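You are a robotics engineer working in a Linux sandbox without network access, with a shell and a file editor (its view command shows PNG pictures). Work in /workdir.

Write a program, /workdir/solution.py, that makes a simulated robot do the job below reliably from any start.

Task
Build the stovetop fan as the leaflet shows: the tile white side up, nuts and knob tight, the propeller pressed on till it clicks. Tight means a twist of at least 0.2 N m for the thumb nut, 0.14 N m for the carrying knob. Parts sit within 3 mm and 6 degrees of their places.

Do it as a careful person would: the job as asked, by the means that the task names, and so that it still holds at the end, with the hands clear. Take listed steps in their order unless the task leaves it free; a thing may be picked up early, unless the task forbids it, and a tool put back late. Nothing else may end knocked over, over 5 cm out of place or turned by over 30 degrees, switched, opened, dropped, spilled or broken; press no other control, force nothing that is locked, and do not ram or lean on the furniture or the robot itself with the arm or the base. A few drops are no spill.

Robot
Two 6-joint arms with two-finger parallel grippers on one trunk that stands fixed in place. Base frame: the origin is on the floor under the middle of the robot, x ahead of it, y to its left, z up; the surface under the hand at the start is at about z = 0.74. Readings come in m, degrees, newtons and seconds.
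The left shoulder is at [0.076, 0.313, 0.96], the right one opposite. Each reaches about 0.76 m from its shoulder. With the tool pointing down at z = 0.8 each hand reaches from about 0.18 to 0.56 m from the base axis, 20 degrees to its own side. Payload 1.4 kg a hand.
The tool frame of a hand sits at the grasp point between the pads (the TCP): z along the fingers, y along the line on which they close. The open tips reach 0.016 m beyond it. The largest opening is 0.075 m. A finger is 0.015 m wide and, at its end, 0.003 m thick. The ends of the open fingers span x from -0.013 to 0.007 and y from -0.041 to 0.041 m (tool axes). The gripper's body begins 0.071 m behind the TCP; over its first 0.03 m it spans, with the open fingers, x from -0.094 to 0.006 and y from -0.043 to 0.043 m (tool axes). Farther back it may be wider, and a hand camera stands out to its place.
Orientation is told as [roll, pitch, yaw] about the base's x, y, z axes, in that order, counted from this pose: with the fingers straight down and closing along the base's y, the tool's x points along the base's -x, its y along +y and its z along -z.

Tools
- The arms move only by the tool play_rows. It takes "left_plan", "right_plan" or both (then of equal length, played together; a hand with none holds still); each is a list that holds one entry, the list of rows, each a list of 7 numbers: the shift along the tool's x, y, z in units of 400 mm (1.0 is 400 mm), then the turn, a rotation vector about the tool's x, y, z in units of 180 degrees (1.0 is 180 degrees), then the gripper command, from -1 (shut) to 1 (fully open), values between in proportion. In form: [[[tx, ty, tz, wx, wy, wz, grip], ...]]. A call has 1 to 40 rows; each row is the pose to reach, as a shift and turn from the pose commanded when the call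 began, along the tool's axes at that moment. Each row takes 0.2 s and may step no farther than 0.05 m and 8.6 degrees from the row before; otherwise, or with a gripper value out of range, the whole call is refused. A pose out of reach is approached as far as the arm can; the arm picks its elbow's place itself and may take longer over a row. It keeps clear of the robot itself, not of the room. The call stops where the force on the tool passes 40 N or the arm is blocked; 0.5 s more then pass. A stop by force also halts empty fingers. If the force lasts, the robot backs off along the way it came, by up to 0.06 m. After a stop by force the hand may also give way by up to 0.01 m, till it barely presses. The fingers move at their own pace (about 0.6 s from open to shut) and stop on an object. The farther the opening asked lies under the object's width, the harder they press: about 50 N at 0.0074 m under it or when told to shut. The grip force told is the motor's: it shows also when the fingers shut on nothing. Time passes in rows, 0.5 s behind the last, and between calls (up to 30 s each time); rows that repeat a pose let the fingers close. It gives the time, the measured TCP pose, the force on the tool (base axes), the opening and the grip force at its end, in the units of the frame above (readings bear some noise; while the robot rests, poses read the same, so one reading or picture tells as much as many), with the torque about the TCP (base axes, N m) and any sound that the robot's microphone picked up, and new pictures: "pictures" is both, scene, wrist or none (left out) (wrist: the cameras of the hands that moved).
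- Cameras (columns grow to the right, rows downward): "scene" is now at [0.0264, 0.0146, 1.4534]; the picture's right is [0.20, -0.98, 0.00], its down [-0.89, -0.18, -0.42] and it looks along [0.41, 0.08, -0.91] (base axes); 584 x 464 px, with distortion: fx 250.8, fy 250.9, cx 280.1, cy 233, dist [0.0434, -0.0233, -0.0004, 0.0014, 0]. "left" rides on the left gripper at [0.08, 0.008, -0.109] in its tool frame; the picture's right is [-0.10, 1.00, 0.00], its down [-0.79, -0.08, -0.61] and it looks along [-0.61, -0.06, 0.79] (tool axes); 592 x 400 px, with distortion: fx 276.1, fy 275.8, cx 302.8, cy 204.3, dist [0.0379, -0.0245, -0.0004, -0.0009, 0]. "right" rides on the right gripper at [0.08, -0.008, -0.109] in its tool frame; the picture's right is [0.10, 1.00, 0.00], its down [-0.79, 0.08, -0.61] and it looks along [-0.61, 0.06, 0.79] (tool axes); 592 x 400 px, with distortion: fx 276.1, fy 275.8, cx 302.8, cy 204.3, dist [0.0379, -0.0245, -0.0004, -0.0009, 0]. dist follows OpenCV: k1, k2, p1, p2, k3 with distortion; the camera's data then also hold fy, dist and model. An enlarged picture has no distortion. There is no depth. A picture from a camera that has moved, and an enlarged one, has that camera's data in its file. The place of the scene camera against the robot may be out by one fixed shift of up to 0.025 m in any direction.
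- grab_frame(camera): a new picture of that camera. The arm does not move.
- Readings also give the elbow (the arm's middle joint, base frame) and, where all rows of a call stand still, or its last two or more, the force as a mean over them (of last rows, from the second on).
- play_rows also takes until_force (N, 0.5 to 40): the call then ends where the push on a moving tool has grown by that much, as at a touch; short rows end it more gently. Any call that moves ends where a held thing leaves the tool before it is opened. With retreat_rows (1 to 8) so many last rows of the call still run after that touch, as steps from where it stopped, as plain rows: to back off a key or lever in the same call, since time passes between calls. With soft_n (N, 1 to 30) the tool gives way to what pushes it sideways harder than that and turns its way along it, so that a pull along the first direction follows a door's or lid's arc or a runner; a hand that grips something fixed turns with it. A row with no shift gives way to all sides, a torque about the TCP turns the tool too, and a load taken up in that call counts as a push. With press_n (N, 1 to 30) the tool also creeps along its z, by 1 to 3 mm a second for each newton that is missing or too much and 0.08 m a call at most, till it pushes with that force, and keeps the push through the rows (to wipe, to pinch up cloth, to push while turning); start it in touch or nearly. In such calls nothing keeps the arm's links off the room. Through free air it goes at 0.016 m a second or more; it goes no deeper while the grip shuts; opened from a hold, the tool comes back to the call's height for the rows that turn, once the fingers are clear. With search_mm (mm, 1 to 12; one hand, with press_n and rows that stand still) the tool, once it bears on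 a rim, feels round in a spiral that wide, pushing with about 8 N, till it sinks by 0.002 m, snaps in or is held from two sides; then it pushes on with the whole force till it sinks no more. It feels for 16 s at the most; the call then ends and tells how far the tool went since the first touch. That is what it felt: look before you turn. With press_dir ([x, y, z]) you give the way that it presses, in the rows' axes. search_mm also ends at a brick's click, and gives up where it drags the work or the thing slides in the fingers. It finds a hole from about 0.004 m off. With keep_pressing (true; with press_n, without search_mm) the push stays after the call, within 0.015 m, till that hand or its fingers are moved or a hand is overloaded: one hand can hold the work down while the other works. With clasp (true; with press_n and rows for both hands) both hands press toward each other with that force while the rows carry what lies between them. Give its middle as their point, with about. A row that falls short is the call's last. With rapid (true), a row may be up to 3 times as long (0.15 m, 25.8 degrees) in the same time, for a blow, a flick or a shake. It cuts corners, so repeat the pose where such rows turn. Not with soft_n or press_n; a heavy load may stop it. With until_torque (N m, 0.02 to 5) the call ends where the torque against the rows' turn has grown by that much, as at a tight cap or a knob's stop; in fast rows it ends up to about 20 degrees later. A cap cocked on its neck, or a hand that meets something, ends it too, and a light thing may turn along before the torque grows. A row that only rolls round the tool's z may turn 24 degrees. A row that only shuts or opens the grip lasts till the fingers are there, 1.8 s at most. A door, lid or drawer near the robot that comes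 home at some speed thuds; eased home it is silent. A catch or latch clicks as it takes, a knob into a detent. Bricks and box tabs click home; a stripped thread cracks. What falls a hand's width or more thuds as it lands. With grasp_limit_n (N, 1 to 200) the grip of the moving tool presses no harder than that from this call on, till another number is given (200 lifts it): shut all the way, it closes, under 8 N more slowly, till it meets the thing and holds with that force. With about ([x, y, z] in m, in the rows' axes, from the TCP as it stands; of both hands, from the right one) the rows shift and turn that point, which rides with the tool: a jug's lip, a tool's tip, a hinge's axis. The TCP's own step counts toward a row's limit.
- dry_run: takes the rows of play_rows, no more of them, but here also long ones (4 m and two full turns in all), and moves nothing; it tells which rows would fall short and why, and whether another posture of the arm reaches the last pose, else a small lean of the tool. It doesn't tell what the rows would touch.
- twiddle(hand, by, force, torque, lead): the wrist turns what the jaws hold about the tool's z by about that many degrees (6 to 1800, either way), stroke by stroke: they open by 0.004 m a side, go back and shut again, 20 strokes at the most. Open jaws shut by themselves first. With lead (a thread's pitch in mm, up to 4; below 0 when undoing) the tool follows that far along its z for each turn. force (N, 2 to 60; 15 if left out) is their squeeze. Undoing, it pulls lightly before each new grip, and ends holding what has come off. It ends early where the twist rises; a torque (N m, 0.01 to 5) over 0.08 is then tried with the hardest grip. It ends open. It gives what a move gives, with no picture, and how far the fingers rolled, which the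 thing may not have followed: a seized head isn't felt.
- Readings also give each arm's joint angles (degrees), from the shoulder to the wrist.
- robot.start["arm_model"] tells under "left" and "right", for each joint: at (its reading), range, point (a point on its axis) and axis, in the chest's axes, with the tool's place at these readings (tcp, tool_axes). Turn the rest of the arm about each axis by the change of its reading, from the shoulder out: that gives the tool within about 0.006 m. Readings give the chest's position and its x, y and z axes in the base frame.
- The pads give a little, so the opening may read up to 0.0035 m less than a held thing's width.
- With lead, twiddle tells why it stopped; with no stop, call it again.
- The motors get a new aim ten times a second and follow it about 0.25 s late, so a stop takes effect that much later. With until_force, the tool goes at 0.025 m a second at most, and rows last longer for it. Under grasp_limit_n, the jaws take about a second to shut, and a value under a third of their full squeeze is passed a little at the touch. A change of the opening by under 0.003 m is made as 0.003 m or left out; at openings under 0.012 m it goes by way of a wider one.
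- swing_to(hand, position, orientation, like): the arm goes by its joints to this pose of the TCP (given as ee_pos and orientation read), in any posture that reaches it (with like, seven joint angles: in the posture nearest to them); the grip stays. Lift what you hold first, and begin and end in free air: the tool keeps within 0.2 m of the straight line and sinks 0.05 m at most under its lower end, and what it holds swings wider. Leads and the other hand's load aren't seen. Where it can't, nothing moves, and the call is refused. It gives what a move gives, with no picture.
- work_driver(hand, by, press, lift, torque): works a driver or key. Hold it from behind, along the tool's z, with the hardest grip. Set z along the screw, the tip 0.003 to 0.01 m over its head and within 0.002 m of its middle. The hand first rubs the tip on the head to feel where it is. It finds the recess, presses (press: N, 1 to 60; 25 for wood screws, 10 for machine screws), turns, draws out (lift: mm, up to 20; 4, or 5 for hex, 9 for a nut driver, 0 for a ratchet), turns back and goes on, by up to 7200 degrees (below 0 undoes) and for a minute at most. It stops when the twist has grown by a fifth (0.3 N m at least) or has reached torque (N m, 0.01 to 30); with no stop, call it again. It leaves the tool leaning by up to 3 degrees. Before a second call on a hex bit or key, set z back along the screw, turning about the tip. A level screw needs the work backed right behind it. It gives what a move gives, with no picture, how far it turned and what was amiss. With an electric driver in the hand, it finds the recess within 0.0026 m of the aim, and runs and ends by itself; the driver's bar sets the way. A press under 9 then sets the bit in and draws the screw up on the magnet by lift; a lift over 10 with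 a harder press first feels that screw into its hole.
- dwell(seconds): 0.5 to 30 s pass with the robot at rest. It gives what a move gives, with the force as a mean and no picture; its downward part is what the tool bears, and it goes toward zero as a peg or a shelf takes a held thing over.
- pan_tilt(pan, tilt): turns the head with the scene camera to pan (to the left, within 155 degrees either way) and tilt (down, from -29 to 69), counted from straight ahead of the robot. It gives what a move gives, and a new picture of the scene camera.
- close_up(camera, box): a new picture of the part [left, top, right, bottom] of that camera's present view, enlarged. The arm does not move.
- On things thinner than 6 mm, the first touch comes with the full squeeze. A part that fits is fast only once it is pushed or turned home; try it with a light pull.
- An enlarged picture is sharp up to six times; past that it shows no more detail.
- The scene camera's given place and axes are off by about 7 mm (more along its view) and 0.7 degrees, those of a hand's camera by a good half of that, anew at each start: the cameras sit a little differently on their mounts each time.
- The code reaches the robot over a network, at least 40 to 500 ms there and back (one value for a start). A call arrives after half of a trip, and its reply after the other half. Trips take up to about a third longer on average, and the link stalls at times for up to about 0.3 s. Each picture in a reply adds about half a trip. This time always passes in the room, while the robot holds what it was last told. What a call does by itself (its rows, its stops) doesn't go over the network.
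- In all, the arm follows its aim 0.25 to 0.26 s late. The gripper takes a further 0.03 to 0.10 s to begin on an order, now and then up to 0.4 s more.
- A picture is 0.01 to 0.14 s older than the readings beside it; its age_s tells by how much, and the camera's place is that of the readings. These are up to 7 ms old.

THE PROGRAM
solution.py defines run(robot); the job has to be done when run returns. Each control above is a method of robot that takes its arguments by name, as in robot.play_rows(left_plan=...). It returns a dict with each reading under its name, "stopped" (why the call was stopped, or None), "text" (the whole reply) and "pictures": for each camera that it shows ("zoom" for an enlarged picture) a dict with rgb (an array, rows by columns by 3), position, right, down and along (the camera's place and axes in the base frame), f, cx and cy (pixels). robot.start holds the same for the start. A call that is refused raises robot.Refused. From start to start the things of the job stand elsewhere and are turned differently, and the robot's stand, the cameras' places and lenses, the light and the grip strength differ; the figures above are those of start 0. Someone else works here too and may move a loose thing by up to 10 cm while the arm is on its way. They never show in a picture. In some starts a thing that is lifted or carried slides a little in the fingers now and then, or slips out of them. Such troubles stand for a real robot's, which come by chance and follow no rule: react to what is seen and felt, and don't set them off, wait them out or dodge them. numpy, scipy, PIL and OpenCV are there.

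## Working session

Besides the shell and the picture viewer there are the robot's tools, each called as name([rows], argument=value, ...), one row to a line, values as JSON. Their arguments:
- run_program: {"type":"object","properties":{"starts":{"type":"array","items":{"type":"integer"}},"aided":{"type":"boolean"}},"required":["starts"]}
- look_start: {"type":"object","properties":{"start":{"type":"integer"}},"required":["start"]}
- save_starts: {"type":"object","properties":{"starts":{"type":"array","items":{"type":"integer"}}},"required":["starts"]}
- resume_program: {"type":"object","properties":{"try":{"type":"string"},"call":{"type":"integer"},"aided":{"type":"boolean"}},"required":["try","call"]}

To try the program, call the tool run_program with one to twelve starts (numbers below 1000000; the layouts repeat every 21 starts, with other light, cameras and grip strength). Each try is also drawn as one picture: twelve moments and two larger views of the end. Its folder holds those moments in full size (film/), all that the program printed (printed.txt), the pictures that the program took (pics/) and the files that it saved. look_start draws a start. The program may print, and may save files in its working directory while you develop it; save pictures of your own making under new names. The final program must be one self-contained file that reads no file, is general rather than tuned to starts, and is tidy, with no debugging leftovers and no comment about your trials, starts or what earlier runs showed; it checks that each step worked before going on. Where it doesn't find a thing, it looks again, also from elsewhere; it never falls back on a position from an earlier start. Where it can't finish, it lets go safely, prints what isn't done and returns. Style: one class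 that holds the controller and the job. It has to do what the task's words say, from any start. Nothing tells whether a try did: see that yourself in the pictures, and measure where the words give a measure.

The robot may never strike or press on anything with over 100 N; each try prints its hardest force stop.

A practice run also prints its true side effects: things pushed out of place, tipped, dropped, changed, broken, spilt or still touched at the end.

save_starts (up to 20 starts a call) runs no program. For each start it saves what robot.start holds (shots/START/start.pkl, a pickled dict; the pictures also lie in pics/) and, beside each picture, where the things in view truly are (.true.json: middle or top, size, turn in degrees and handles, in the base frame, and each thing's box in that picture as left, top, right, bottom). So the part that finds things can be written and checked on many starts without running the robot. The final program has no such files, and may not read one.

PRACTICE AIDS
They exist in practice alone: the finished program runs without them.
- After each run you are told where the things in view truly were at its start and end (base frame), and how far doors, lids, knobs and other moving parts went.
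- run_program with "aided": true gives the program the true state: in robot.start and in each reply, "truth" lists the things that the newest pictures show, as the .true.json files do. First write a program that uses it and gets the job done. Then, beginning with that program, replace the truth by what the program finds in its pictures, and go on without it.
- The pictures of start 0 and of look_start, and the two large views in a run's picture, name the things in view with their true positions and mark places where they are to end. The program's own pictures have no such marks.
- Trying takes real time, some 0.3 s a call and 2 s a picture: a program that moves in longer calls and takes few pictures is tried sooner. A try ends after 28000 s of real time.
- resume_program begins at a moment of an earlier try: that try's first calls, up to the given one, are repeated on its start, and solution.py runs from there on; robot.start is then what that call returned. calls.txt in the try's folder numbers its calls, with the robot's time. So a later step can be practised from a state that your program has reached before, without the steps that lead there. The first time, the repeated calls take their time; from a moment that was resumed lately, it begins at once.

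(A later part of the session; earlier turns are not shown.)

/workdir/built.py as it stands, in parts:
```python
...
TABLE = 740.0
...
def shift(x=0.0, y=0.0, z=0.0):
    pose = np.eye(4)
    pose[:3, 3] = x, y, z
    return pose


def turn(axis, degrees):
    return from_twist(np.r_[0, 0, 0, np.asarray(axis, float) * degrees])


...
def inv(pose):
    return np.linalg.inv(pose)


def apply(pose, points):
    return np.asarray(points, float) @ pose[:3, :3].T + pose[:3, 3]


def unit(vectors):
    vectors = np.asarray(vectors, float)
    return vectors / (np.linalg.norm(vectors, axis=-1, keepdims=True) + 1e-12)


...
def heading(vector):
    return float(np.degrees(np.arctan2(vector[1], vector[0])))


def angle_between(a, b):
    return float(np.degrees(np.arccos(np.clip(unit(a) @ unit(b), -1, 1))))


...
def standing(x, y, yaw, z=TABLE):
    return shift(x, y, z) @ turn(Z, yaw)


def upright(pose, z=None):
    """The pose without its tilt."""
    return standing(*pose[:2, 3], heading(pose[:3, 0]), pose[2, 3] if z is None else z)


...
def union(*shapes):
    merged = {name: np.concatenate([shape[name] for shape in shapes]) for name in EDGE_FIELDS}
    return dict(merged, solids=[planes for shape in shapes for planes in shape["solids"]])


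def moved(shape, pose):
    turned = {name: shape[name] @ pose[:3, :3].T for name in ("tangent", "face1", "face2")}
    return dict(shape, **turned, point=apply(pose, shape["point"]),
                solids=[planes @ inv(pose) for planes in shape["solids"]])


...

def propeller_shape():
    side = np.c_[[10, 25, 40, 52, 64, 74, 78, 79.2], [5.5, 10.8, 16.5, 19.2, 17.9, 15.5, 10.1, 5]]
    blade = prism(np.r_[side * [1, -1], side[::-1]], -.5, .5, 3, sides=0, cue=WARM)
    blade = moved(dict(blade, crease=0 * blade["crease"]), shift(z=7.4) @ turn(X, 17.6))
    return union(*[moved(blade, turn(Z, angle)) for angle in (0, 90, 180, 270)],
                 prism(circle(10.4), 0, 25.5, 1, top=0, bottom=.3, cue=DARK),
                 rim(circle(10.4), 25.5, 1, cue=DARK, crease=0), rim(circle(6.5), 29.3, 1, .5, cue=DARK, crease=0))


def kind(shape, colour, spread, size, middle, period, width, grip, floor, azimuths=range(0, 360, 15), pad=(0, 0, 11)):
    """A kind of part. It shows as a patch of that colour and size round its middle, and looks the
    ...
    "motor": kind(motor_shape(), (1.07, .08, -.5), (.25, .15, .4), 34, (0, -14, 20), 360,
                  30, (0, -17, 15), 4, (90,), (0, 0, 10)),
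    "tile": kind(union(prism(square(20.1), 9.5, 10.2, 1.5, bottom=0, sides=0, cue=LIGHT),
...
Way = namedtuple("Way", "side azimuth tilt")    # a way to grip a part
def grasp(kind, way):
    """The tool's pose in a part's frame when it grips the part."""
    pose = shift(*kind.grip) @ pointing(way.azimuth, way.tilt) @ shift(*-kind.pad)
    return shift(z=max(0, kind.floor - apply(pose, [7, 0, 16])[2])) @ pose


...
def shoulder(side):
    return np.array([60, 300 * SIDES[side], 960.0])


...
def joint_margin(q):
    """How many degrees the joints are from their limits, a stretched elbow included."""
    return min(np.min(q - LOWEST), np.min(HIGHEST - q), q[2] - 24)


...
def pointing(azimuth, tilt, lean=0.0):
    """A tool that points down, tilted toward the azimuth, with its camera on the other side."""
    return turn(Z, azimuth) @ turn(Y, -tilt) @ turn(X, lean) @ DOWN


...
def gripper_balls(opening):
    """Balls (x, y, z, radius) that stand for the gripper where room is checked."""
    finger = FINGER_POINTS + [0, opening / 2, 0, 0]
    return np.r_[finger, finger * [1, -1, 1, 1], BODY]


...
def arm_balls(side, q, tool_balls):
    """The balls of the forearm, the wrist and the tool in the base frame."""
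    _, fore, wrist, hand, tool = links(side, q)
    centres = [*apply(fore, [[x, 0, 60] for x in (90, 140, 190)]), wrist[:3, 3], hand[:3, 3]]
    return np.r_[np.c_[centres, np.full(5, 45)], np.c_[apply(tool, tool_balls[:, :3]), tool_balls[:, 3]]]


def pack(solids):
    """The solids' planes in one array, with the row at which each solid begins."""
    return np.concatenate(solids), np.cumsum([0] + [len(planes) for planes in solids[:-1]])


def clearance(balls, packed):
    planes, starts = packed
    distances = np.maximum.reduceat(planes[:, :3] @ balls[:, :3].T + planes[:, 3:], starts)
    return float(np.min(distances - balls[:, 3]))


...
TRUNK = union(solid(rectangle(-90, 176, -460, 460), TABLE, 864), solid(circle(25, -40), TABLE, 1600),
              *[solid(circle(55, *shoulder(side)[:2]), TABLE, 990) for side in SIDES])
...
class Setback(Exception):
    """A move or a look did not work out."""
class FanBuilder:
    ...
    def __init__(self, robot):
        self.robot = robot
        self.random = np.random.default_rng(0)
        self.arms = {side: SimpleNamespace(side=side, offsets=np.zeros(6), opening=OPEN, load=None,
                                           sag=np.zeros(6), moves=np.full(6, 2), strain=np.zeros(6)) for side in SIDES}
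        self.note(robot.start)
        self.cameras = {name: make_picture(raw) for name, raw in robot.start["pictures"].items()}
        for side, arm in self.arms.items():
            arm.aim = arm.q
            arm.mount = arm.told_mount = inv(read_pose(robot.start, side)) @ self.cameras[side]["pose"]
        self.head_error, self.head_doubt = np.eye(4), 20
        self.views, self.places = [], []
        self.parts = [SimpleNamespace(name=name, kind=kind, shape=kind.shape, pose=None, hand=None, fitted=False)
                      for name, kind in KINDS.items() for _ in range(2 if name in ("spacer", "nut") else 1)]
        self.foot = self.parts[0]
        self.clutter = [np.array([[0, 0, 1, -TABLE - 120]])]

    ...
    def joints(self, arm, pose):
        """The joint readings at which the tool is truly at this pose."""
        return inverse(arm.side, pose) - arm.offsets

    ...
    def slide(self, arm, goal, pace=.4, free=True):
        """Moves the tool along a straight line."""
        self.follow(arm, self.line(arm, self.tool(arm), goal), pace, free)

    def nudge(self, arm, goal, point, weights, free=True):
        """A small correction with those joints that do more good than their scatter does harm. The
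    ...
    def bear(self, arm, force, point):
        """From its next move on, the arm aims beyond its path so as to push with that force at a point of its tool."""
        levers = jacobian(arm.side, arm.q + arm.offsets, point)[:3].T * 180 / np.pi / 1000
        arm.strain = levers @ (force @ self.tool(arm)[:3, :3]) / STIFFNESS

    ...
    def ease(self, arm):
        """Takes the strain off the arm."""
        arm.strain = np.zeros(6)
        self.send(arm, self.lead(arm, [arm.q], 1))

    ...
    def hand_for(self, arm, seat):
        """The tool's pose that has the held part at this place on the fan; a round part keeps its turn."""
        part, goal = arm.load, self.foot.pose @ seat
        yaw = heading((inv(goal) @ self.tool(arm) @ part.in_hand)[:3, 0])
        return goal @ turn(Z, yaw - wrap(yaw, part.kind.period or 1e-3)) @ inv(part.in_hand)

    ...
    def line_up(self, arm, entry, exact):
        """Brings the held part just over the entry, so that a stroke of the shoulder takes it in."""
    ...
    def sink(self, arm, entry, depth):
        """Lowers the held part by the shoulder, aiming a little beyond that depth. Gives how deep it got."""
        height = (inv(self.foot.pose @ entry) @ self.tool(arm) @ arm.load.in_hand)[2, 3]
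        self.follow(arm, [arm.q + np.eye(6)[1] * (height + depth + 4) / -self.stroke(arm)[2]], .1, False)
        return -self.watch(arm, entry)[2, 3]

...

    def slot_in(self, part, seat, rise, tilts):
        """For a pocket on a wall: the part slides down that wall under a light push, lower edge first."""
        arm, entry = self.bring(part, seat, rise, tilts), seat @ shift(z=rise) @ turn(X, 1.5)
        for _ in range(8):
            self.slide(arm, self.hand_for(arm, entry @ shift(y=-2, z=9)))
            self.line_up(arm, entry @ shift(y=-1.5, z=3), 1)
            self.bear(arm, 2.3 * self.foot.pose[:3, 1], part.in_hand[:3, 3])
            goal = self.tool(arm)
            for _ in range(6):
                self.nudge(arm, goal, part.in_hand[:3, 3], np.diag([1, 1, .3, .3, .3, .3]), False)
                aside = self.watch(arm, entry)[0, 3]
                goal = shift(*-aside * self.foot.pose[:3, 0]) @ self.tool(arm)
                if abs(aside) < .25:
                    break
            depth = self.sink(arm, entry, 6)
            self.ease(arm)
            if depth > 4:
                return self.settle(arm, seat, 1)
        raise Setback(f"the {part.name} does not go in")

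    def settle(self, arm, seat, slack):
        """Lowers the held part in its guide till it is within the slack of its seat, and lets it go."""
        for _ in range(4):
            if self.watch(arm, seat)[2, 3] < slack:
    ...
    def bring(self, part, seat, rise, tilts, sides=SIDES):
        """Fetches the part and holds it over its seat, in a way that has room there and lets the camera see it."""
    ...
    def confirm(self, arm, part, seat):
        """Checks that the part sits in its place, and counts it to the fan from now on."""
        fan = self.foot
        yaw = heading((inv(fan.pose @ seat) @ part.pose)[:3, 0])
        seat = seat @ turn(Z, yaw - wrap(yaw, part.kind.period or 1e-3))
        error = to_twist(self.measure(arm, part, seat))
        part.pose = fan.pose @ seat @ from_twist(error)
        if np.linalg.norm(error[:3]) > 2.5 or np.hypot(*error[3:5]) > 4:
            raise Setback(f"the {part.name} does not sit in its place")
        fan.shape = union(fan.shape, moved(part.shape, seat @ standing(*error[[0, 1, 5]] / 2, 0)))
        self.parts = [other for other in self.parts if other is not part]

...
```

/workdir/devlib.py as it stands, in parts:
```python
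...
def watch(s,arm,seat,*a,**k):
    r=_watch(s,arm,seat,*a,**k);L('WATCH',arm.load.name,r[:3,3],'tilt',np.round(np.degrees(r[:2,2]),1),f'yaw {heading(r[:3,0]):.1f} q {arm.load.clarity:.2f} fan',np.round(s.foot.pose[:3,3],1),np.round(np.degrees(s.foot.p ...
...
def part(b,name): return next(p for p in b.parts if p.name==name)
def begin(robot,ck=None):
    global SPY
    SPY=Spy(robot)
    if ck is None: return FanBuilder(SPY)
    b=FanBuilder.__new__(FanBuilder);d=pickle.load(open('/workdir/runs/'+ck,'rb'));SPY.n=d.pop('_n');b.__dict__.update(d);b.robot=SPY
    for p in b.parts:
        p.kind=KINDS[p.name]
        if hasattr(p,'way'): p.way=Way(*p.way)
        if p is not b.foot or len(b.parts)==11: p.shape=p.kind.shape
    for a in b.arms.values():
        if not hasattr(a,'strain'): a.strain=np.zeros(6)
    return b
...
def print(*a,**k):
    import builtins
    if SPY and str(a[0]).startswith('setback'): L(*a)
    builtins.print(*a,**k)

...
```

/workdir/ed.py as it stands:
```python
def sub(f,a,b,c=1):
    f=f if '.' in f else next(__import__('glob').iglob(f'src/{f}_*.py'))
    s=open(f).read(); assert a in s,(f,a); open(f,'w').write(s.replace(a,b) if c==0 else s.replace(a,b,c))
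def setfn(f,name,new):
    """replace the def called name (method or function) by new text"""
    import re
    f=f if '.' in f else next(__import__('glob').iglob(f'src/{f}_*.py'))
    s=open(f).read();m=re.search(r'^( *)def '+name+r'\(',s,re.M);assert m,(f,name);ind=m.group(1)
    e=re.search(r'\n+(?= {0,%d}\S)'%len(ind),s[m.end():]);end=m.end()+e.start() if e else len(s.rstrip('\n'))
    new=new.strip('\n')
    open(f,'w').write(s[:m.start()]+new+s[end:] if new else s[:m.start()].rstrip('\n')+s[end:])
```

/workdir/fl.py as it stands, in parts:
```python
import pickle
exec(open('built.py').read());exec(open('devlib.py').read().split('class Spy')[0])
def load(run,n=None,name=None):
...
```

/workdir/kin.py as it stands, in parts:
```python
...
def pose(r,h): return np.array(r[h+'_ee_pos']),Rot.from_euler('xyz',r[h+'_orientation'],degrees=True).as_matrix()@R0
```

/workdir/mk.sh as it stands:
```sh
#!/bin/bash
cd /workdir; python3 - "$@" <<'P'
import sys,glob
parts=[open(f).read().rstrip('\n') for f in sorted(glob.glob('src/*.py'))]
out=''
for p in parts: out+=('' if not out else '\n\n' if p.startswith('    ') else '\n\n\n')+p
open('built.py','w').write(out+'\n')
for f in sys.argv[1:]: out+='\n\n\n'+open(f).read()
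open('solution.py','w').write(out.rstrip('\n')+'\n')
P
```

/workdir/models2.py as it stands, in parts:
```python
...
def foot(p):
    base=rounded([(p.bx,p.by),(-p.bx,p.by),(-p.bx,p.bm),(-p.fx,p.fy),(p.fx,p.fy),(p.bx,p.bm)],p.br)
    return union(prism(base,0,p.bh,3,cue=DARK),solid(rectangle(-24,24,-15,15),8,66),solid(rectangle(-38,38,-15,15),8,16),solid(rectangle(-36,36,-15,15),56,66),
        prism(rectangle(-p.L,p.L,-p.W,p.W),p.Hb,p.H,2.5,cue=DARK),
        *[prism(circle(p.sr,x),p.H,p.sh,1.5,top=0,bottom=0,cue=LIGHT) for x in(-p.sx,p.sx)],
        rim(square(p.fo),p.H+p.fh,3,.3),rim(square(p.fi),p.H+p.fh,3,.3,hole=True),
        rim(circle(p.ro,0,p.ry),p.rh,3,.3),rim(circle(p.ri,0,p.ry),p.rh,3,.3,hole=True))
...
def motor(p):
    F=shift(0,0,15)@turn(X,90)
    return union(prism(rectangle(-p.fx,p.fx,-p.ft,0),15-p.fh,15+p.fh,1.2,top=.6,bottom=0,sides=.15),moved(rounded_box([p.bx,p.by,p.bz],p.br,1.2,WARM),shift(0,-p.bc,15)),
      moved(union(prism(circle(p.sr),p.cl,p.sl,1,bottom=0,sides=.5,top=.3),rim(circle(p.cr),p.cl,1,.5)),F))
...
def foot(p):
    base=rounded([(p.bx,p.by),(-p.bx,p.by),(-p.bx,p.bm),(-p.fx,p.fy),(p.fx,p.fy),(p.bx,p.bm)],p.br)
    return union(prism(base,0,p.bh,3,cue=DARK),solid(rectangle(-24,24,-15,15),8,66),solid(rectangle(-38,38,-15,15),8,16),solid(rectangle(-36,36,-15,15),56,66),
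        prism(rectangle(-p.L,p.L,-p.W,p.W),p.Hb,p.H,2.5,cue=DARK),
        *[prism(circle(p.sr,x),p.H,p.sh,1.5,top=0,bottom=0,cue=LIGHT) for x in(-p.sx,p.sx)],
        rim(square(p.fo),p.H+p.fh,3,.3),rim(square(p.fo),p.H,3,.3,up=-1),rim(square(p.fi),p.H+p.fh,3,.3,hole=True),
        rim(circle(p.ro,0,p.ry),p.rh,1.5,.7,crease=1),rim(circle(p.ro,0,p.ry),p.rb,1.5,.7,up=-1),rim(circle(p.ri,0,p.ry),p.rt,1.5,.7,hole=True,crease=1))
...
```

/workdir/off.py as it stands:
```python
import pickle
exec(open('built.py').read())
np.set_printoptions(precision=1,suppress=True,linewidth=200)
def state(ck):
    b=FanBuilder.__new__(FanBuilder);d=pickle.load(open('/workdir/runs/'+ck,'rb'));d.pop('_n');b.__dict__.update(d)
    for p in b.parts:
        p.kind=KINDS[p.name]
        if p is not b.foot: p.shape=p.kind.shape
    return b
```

```bash
cd /workdir && cat > t.py <<'P'
from ed import *
setfn('n','slot_in','''
    def slot_in(self, part, seat, rise, tilts):
        """For a pocket on a wall: the part slides down that wall under a light push, lower edge first."""
        arm, point = self.bring(part, seat, rise, tilts), np.zeros(3)
        entry = seat @ shift(z=rise) @ turn(X, 4)
        back = unit(apply(inv(self.foot.pose @ seat), shoulder(arm.side)) * [1, 1, 0])
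        for _ in range(8):
            self.slide(arm, self.hand_for(arm, shift(*2.5 * back + 9 * Z) @ entry))
            self.line_up(arm, shift(*1.5 * back + 3 * Z) @ entry, 1.2)
            goal, point = self.tool(arm), part.in_hand[:3, 3]
            self.bear(arm, 2.3 * self.foot.pose[:3, 1], point)
            for _ in range(6):
                self.nudge(arm, goal, point, np.diag([1, 1, .3, 1, 1, 1]), False)
                aside = self.watch(arm, entry)[0, 3]
                goal = shift(*-aside * self.foot.pose[:3, 0]) @ self.tool(arm)
                if abs(aside) < .3:
                    break
            depth = self.sink(arm, entry, 6)
            self.ease(arm)
            if depth > 4:
                return self.settle(arm, seat, 2)
        raise Setback(f"the {part.name} does not go in")
''')
sub('n',"arm, point = self.bring(part, seat, rise, tilts), np.zeros(3)\n        entry = seat @ shift(z=rise) @ turn(X, 4)","arm, entry = self.bring(part, seat, rise, tilts), seat @ shift(z=rise) @ turn(X, 4)")
sub('c',"30, (0, -17, 15), 4","30, (0, -18, 15), 4")
sub('n',"""        fan.shape = union(fan.shape, moved(part.shape, seat @ standing(*error[[0, 1, 5]] / 2, 0)))
""","""        self.seats[part.name] = seat @ standing(*error[[0, 1, 5]] / 2, 0)
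        fan.shape = union(fan.shape, moved(part.shape, self.seats[part.name]))
""")
sub('k',"self.views, self.places = [], []","self.views, self.places, self.seats = [], [], {}")
sub('devlib.py',"    for a in b.arms.values():\n","    if not hasattr(b,'seats'): b.seats={'block':shift(-.8,0,84),'motor':shift(-.4,-25.5,123.6)}\n    for a in b.arms.values():\n")
P
python3 t.py; ./mk.sh
cat > t.py <<'P'
from off import *
b=state('050_start1/motor.pkl');fan=b.foot
for a in b.arms.values(): a.strain=np.zeros(6)
print(fan.pose[:3,3],heading(fan.pose[:3,0]))
p=[x for x in b.parts if x.name=='propeller'][0];print(p.pose[:3,3])
f,r=b.front,b.rear
def report(arm,tool,force,point):
    q=b.joints(arm,tool);arm.q=q;b.bear(arm,force,point);c=b.tool(arm,q+arm.strain)
    d=inv(fan.pose)[:3,:3]@(apply(c,point)-apply(tool,point))
    pl=clearance(arm_balls(arm.side,q+arm.offsets,gripper_balls(22)),pack(TRUNK['solids']));pc=clearance(arm_balls(arm.side,q+arm.strain+arm.offsets,gripper_balls(22)),pack(TRUNK['solids']))
    return f'q {q} m {joint_margin(q):.0f} strain {arm.strain} mc {joint_margin(q+arm.strain):.0f} d {d} plat {pl:.0f} {pc:.0f}'
for site in (upright(fan.pose,TABLE),standing(340,100,-22),standing(380,130,-30)):
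  fan.pose=site;print('SITE',site[:2,3])
  for t in (-10,-20,-30,-40):
    for roll in (0,45,90,-45,-90):
        seat=shift(0,-70,138.5)@turn(X,90)@turn(Z,90+roll)
        tool=fan.pose@seat@grasp(p.kind,Way('right',0,t))
        q=b.joints(f,tool)
        if joint_margin(q)>0: print(t,roll,f'tilt {angle_between(tool[:3,2],-Z):.0f}',report(f,tool,20*fan.pose[:3,1],p.kind.pad))
  for az in (-90,):
    for t in (40,55,70,80):
        tool=fan.pose@shift(0,12,138)@pointing(az,t)@shift(0,0,-8);print('rear',az,t,report(r,tool,-20*fan.pose[:3,1],[0,0,8]))
P
python3 t.py
```

```text
[295.1  66.4 744. ] -22.48729112149376
[ 517.5 -462.4  749.2]
SITE [295.1  66.4]
-20 0 tilt 70 q [ 46.4  -3.9 165.4 -53.5  69.5  -0.6] m 5 strain [  1.1  -1.1  -4.6 -13.7  -1.7   0. ] mc 9 d [ 5.4 44.9 90. ] plat 4 37
-20 -45 tilt 76 q [ 30.1  14.1 158.7 -63.7  39.6  36.3] m 11 strain [ 1.1 -0.9 -3.8 -9.   5.6  0. ] mc 11 d [31.4 34.  42.9] plat -20 22
-30 0 tilt 60 q [ 48.4  -9.4 156.5 -28.9  72.9  -3.2] m 13 strain [  1.1  -1.1  -4.6 -17.8  -2.7   0. ] mc 18 d [  5.9  60.5 106.1] plat 2 50
-30 45 tilt 69 q [ 72.4   1.8 165.1 -57.7 114.5 -32. ] m 5 strain [  1.1  -1.2  -4.9 -13.5  -9.2   0. ] mc 10 d [-36.7  59.5  84.5] plat 9 26
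-30 -45 tilt 69 q [ 29.9   9.2 148.5 -33.2  35.5  23.8] m 21 strain [  1.1  -0.9  -3.8 -12.1   4.1   0. ] mc 25 d [33.9 42.1 45.2] plat -5 44
-40 0 tilt 50 q [ 50.3  -8.4 146.4 -10.1  76.5  -4.7] m 24 strain [  1.1  -1.1  -4.7 -21.4  -3.6   0. ] mc 28 d [  6.7  79.7 114.7] plat 6 55
-40 45 tilt 63 q [ 75.6  -0.6 156.2 -36.3 123.4 -25.9] m 14 strain [  1.1  -1.2  -4.9 -16.5  -9.3   0. ] mc 19 d [-40.1  72.7  85.2] plat 2 30
-40 -45 tilt 63 q [ 30.6  10.8 136.1  -5.5  34.3  10.2] m 28 strain [  1.1  -0.9  -3.8 -14.8   0.8   0. ] mc 29 d [32.8 50.9 45.6] plat 13 66
rear -90 40 q [ 29.   11.3 116.4  44.8  51.6 -83.4] m 29 strain [  4.4  -0.1  -0.6  -3.1 -18.3   0. ] mc 27 d [ -7.8 -71.4  36.8] plat 87 73
rear -90 55 q [ 21.7  15.1 118.   45.8  36.3 -93.2] m 19 strain [  4.4   0.    0.1   0.3 -15.6   0. ] mc 15 d [-12.3 -55.3  36.3] plat 95 75
rear -90 70 q [  15.9   24.1  115.7   55.4   22.3 -110.4] m 2 strain [  4.4   0.1   0.5   2.2 -11.    0. ] mc 2 d [ -8.4 -39.7  27.8] plat 101 85
rear -90 80 q [  13.1   35.3  109.7   75.4   14.9 -135.3] m -23 strain [ 4.4  0.2  0.7  2.4 -6.2  0. ] mc -23 d [ -5.4 -29.6  13.6] plat 105 92
SITE [340. 100.]
-10 0 tilt 80 q [ 42.6  18.7 158.7 -79.7  64.3   2.4] m 4 strain [ 1.6 -1.  -4.2 -9.1 -0.8  0. ] mc -5 d [ 0.9 32.3 66.4] plat 32 64
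-20 0 tilt 70 q [ 44.2   7.6 152.9 -52.2  67.   -1.7] m 17 strain [  1.6  -1.1  -4.5 -13.5  -1.9   0. ] mc 18 d [ 2.1 45.1 88.5] plat 45 81
-20 45 tilt 76 q [ 60.2  17.3 160.2 -77.   95.7 -38.1] m 7 strain [  1.6  -1.2  -4.7 -10.2  -8.4   0. ] mc -3 d [-30.8  46.2  77.8] plat 20 51
-20 -45 tilt 76 q [ 31.4  21.6 145.2 -58.1  40.3  36.8] m 25 strain [ 1.6 -0.9 -3.7 -9.1  5.7  0. ] mc 17 d [26.2 35.2 45.8] plat 27 64
-30 0 tilt 60 q [ 45.9   3.4 144.5 -29.2  70.4  -4.8] m 26 strain [  1.6  -1.1  -4.5 -17.5  -3.1   0. ] mc 30 d [  3.   61.1 104.2] plat 49 90
-30 45 tilt 69 q [ 64.8  10.8 154.6 -57.2 107.1 -35.2] m 15 strain [  1.6  -1.2  -4.9 -13.4  -9.9   0. ] mc 13 d [-36.5  60.1  89.4] plat 26 62
-30 -45 tilt 69 q [ 31.1  18.9 135.  -30.   36.1  24.6] m 30 strain [  1.6  -0.9  -3.7 -12.1   4.3   0. ] mc 34 d [28.8 43.5 47.4] plat 42 86
-40 0 tilt 50 q [ 47.8   4.1 134.4 -10.   74.2  -6.8] m 36 strain [  1.6  -1.1  -4.6 -21.   -4.2   0. ] mc 40 d [  4.2  80.  112.9] plat 49 101
-40 45 tilt 63 q [ 68.3   8.8 146.5 -38.5 116.7 -30.6] m 23 strain [  1.6  -1.2  -4.9 -16.3 -10.4   0. ] mc 28 d [-39.6  74.5  92.4] plat 29 60
-40 -45 tilt 63 q [ 31.7  21.1 122.   -2.5  34.7  11.1] m 29 strain [  1.6  -0.9  -3.7 -14.9   1.1   0. ] mc 30 d [27.6 52.  47.2] plat 60 109
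rear -90 40 q [ 20.3  18.3 107.3  53.8  51.3 -94.2] m 18 strain [  4.8   0.    0.1   0.8 -18.5   0. ] mc 18 d [-12.2 -74.9  32.6] plat 124 109
rear -90 55 q [  13.6   24.   105.9   59.7   37.2 -106.3] m 6 strain [  4.8   0.2   0.7   3.5 -15.1   0. ] mc 6 d [-11.8 -59.7  33.1] plat 130 119
rear -90 70 q [   8.4   34.7  100.7   75.2   25.3 -127. ] m -15 strain [ 4.8  0.3  1.   4.4 -9.5  0. ] mc -15 d [ -6.6 -43.   22.5] plat 142 130
rear -90 80 q [   6.    45.6   94.6   95.    20.  -150.7] m -39 strain [ 4.8  0.3  1.   3.6 -4.4  0. ] mc -39 d [ -7.  -33.3   9.6] plat 149 134
SITE [380. 130.]
-10 0 tilt 80 q [ 48.6  23.  149.9 -76.1  78.    5.2] m 8 strain [ 0.9 -1.1 -4.5 -9.8 -0.4  0. ] mc -2 d [-1.1 33.1 77.6] plat 42 68
-10 -45 tilt 83 q [ 38.7  31.6 146.  -83.   61.1  48.9] m 1 strain [ 0.9 -1.1 -4.1 -6.7  5.6  0. ] mc -6 d [19.7 29.1 53.8] plat 27 42
-20 0 tilt 70 q [ 49.3  14.6 144.2 -51.9  79.2   3.2] m 26 strain [  0.9  -1.1  -4.7 -14.3  -0.9   0. ] mc 18 d [-0.5 46.3 99.8] plat 53 94
-20 45 tilt 76 q [ 63.3  23.1 147.5 -69.5 106.5 -35.3] m 14 strain [  0.9  -1.2  -4.6 -10.4  -7.9   0. ] mc 4 d [-32.2  43.6  78.4] plat 20 66
-20 -45 tilt 76 q [ 36.5  25.7 140.  -61.3  52.7  43. ] m 23 strain [ 0.9 -1.1 -4.2 -9.9  6.8  0. ] mc 13 d [27.1 38.9 62.3] plat 38 78
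-30 0 tilt 60 q [ 50.   11.3 135.7 -30.   80.8   1.7] m 34 strain [  0.9  -1.1  -4.8 -18.5  -1.5   0. ] mc 36 d [  0.   62.7 115. ] plat 59 106
-30 45 tilt 69 q [ 66.4  19.2 140.8 -50.5 116.  -31.3] m 29 strain [  0.9  -1.2  -4.7 -13.6  -9.1   0. ] mc 20 d [-37.5  56.6  86.4] plat 32 68
-30 -45 tilt 69 q [ 35.3  23.3 131.1 -38.3  46.3  34.9] m 39 strain [  0.9  -1.1  -4.2 -13.    6.7   0. ] mc 33 d [31.5 49.4 65. ] plat 52 101
-40 0 tilt 50 q [ 50.8  12.3 125.2 -10.5  82.5   0.6] m 45 strain [  0.9  -1.2  -4.8 -22.1  -2.    0. ] mc 50 d [  0.6  81.5 122.4] plat 59 113
-40 45 tilt 63 q [ 68.6  18.8 131.7 -31.1 123.7 -25.6] m 38 strain [  0.9  -1.2  -4.7 -16.5  -9.2   0. ] mc 36 d [-40.2  70.1  86.9] plat 42 64
-40 -45 tilt 63 q [ 34.9  24.6 119.4 -14.2  42.1  24.8] m 36 strain [  0.9  -1.   -4.1 -15.9   5.    0. ] mc 41 d [32.4 59.6 62.8] plat 69 122
rear -90 40 q [  14.    30.    90.6   70.3   53.1 -112.4] m -0 strain [  5.2   0.3   1.2   7.3 -17.4   0. ] mc -0 d [-15.8 -81.9  29.3] plat 161 138
rear -90 55 q [   8.5   38.8   84.    82.7   41.6 -126.4] m -14 strain [  5.2   0.4   1.5   8.4 -12.9   0. ] mc -14 d [ -9.9 -65.7  30. ] plat 177 152
rear -90 70 q [   4.3   51.1   74.9  101.9   33.4 -146.5] m -35 strain [ 5.2  0.5  1.5  7.4 -6.7  0. ] mc -34 d [ -4.9 -48.2  20.1] plat 192 166
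rear -90 80 q [   2.4   60.7   68.2  118.1   30.5 -163.6] m -52 strain [ 5.2  0.5  1.4  5.3 -2.7  0. ] mc -52 d [ -4.4 -39.7  10.9] plat 194 170
```

```bash
cd /workdir; ls; wc -l src/*.py
```

```text
__pycache__
ba.py
ba2.py
ba3.py
ba_f.py
built.py
cal1.py
cal2.py
dev_a.py
dev_b.py
dev_c.py
dev_data.py
dev_nut.py
dev_servo.py
devlib.py
ed.py
feas.py
fl.py
kin.py
lg
mk.sh
mock.py
mock2.py
models2.py
models_cal.py
mont.py
off.py
pics
plot.py
runs
shots
solution.py
src
src_v1
start0
t.py
t2.py
tmp
views.py
   86 src/a_geometry.py
  142 src/b_shapes.py
  107 src/c_parts.py
  221 src/d_vision.py
   71 src/e_arms.py
   90 src/f_gripper.py
  211 src/k_motion.py
  167 src/l_looking.py
  169 src/m_handling.py
  217 src/n_fitting.py
  109 src/o_screwing.py
   32 src/p_job.py
 1622 total
```

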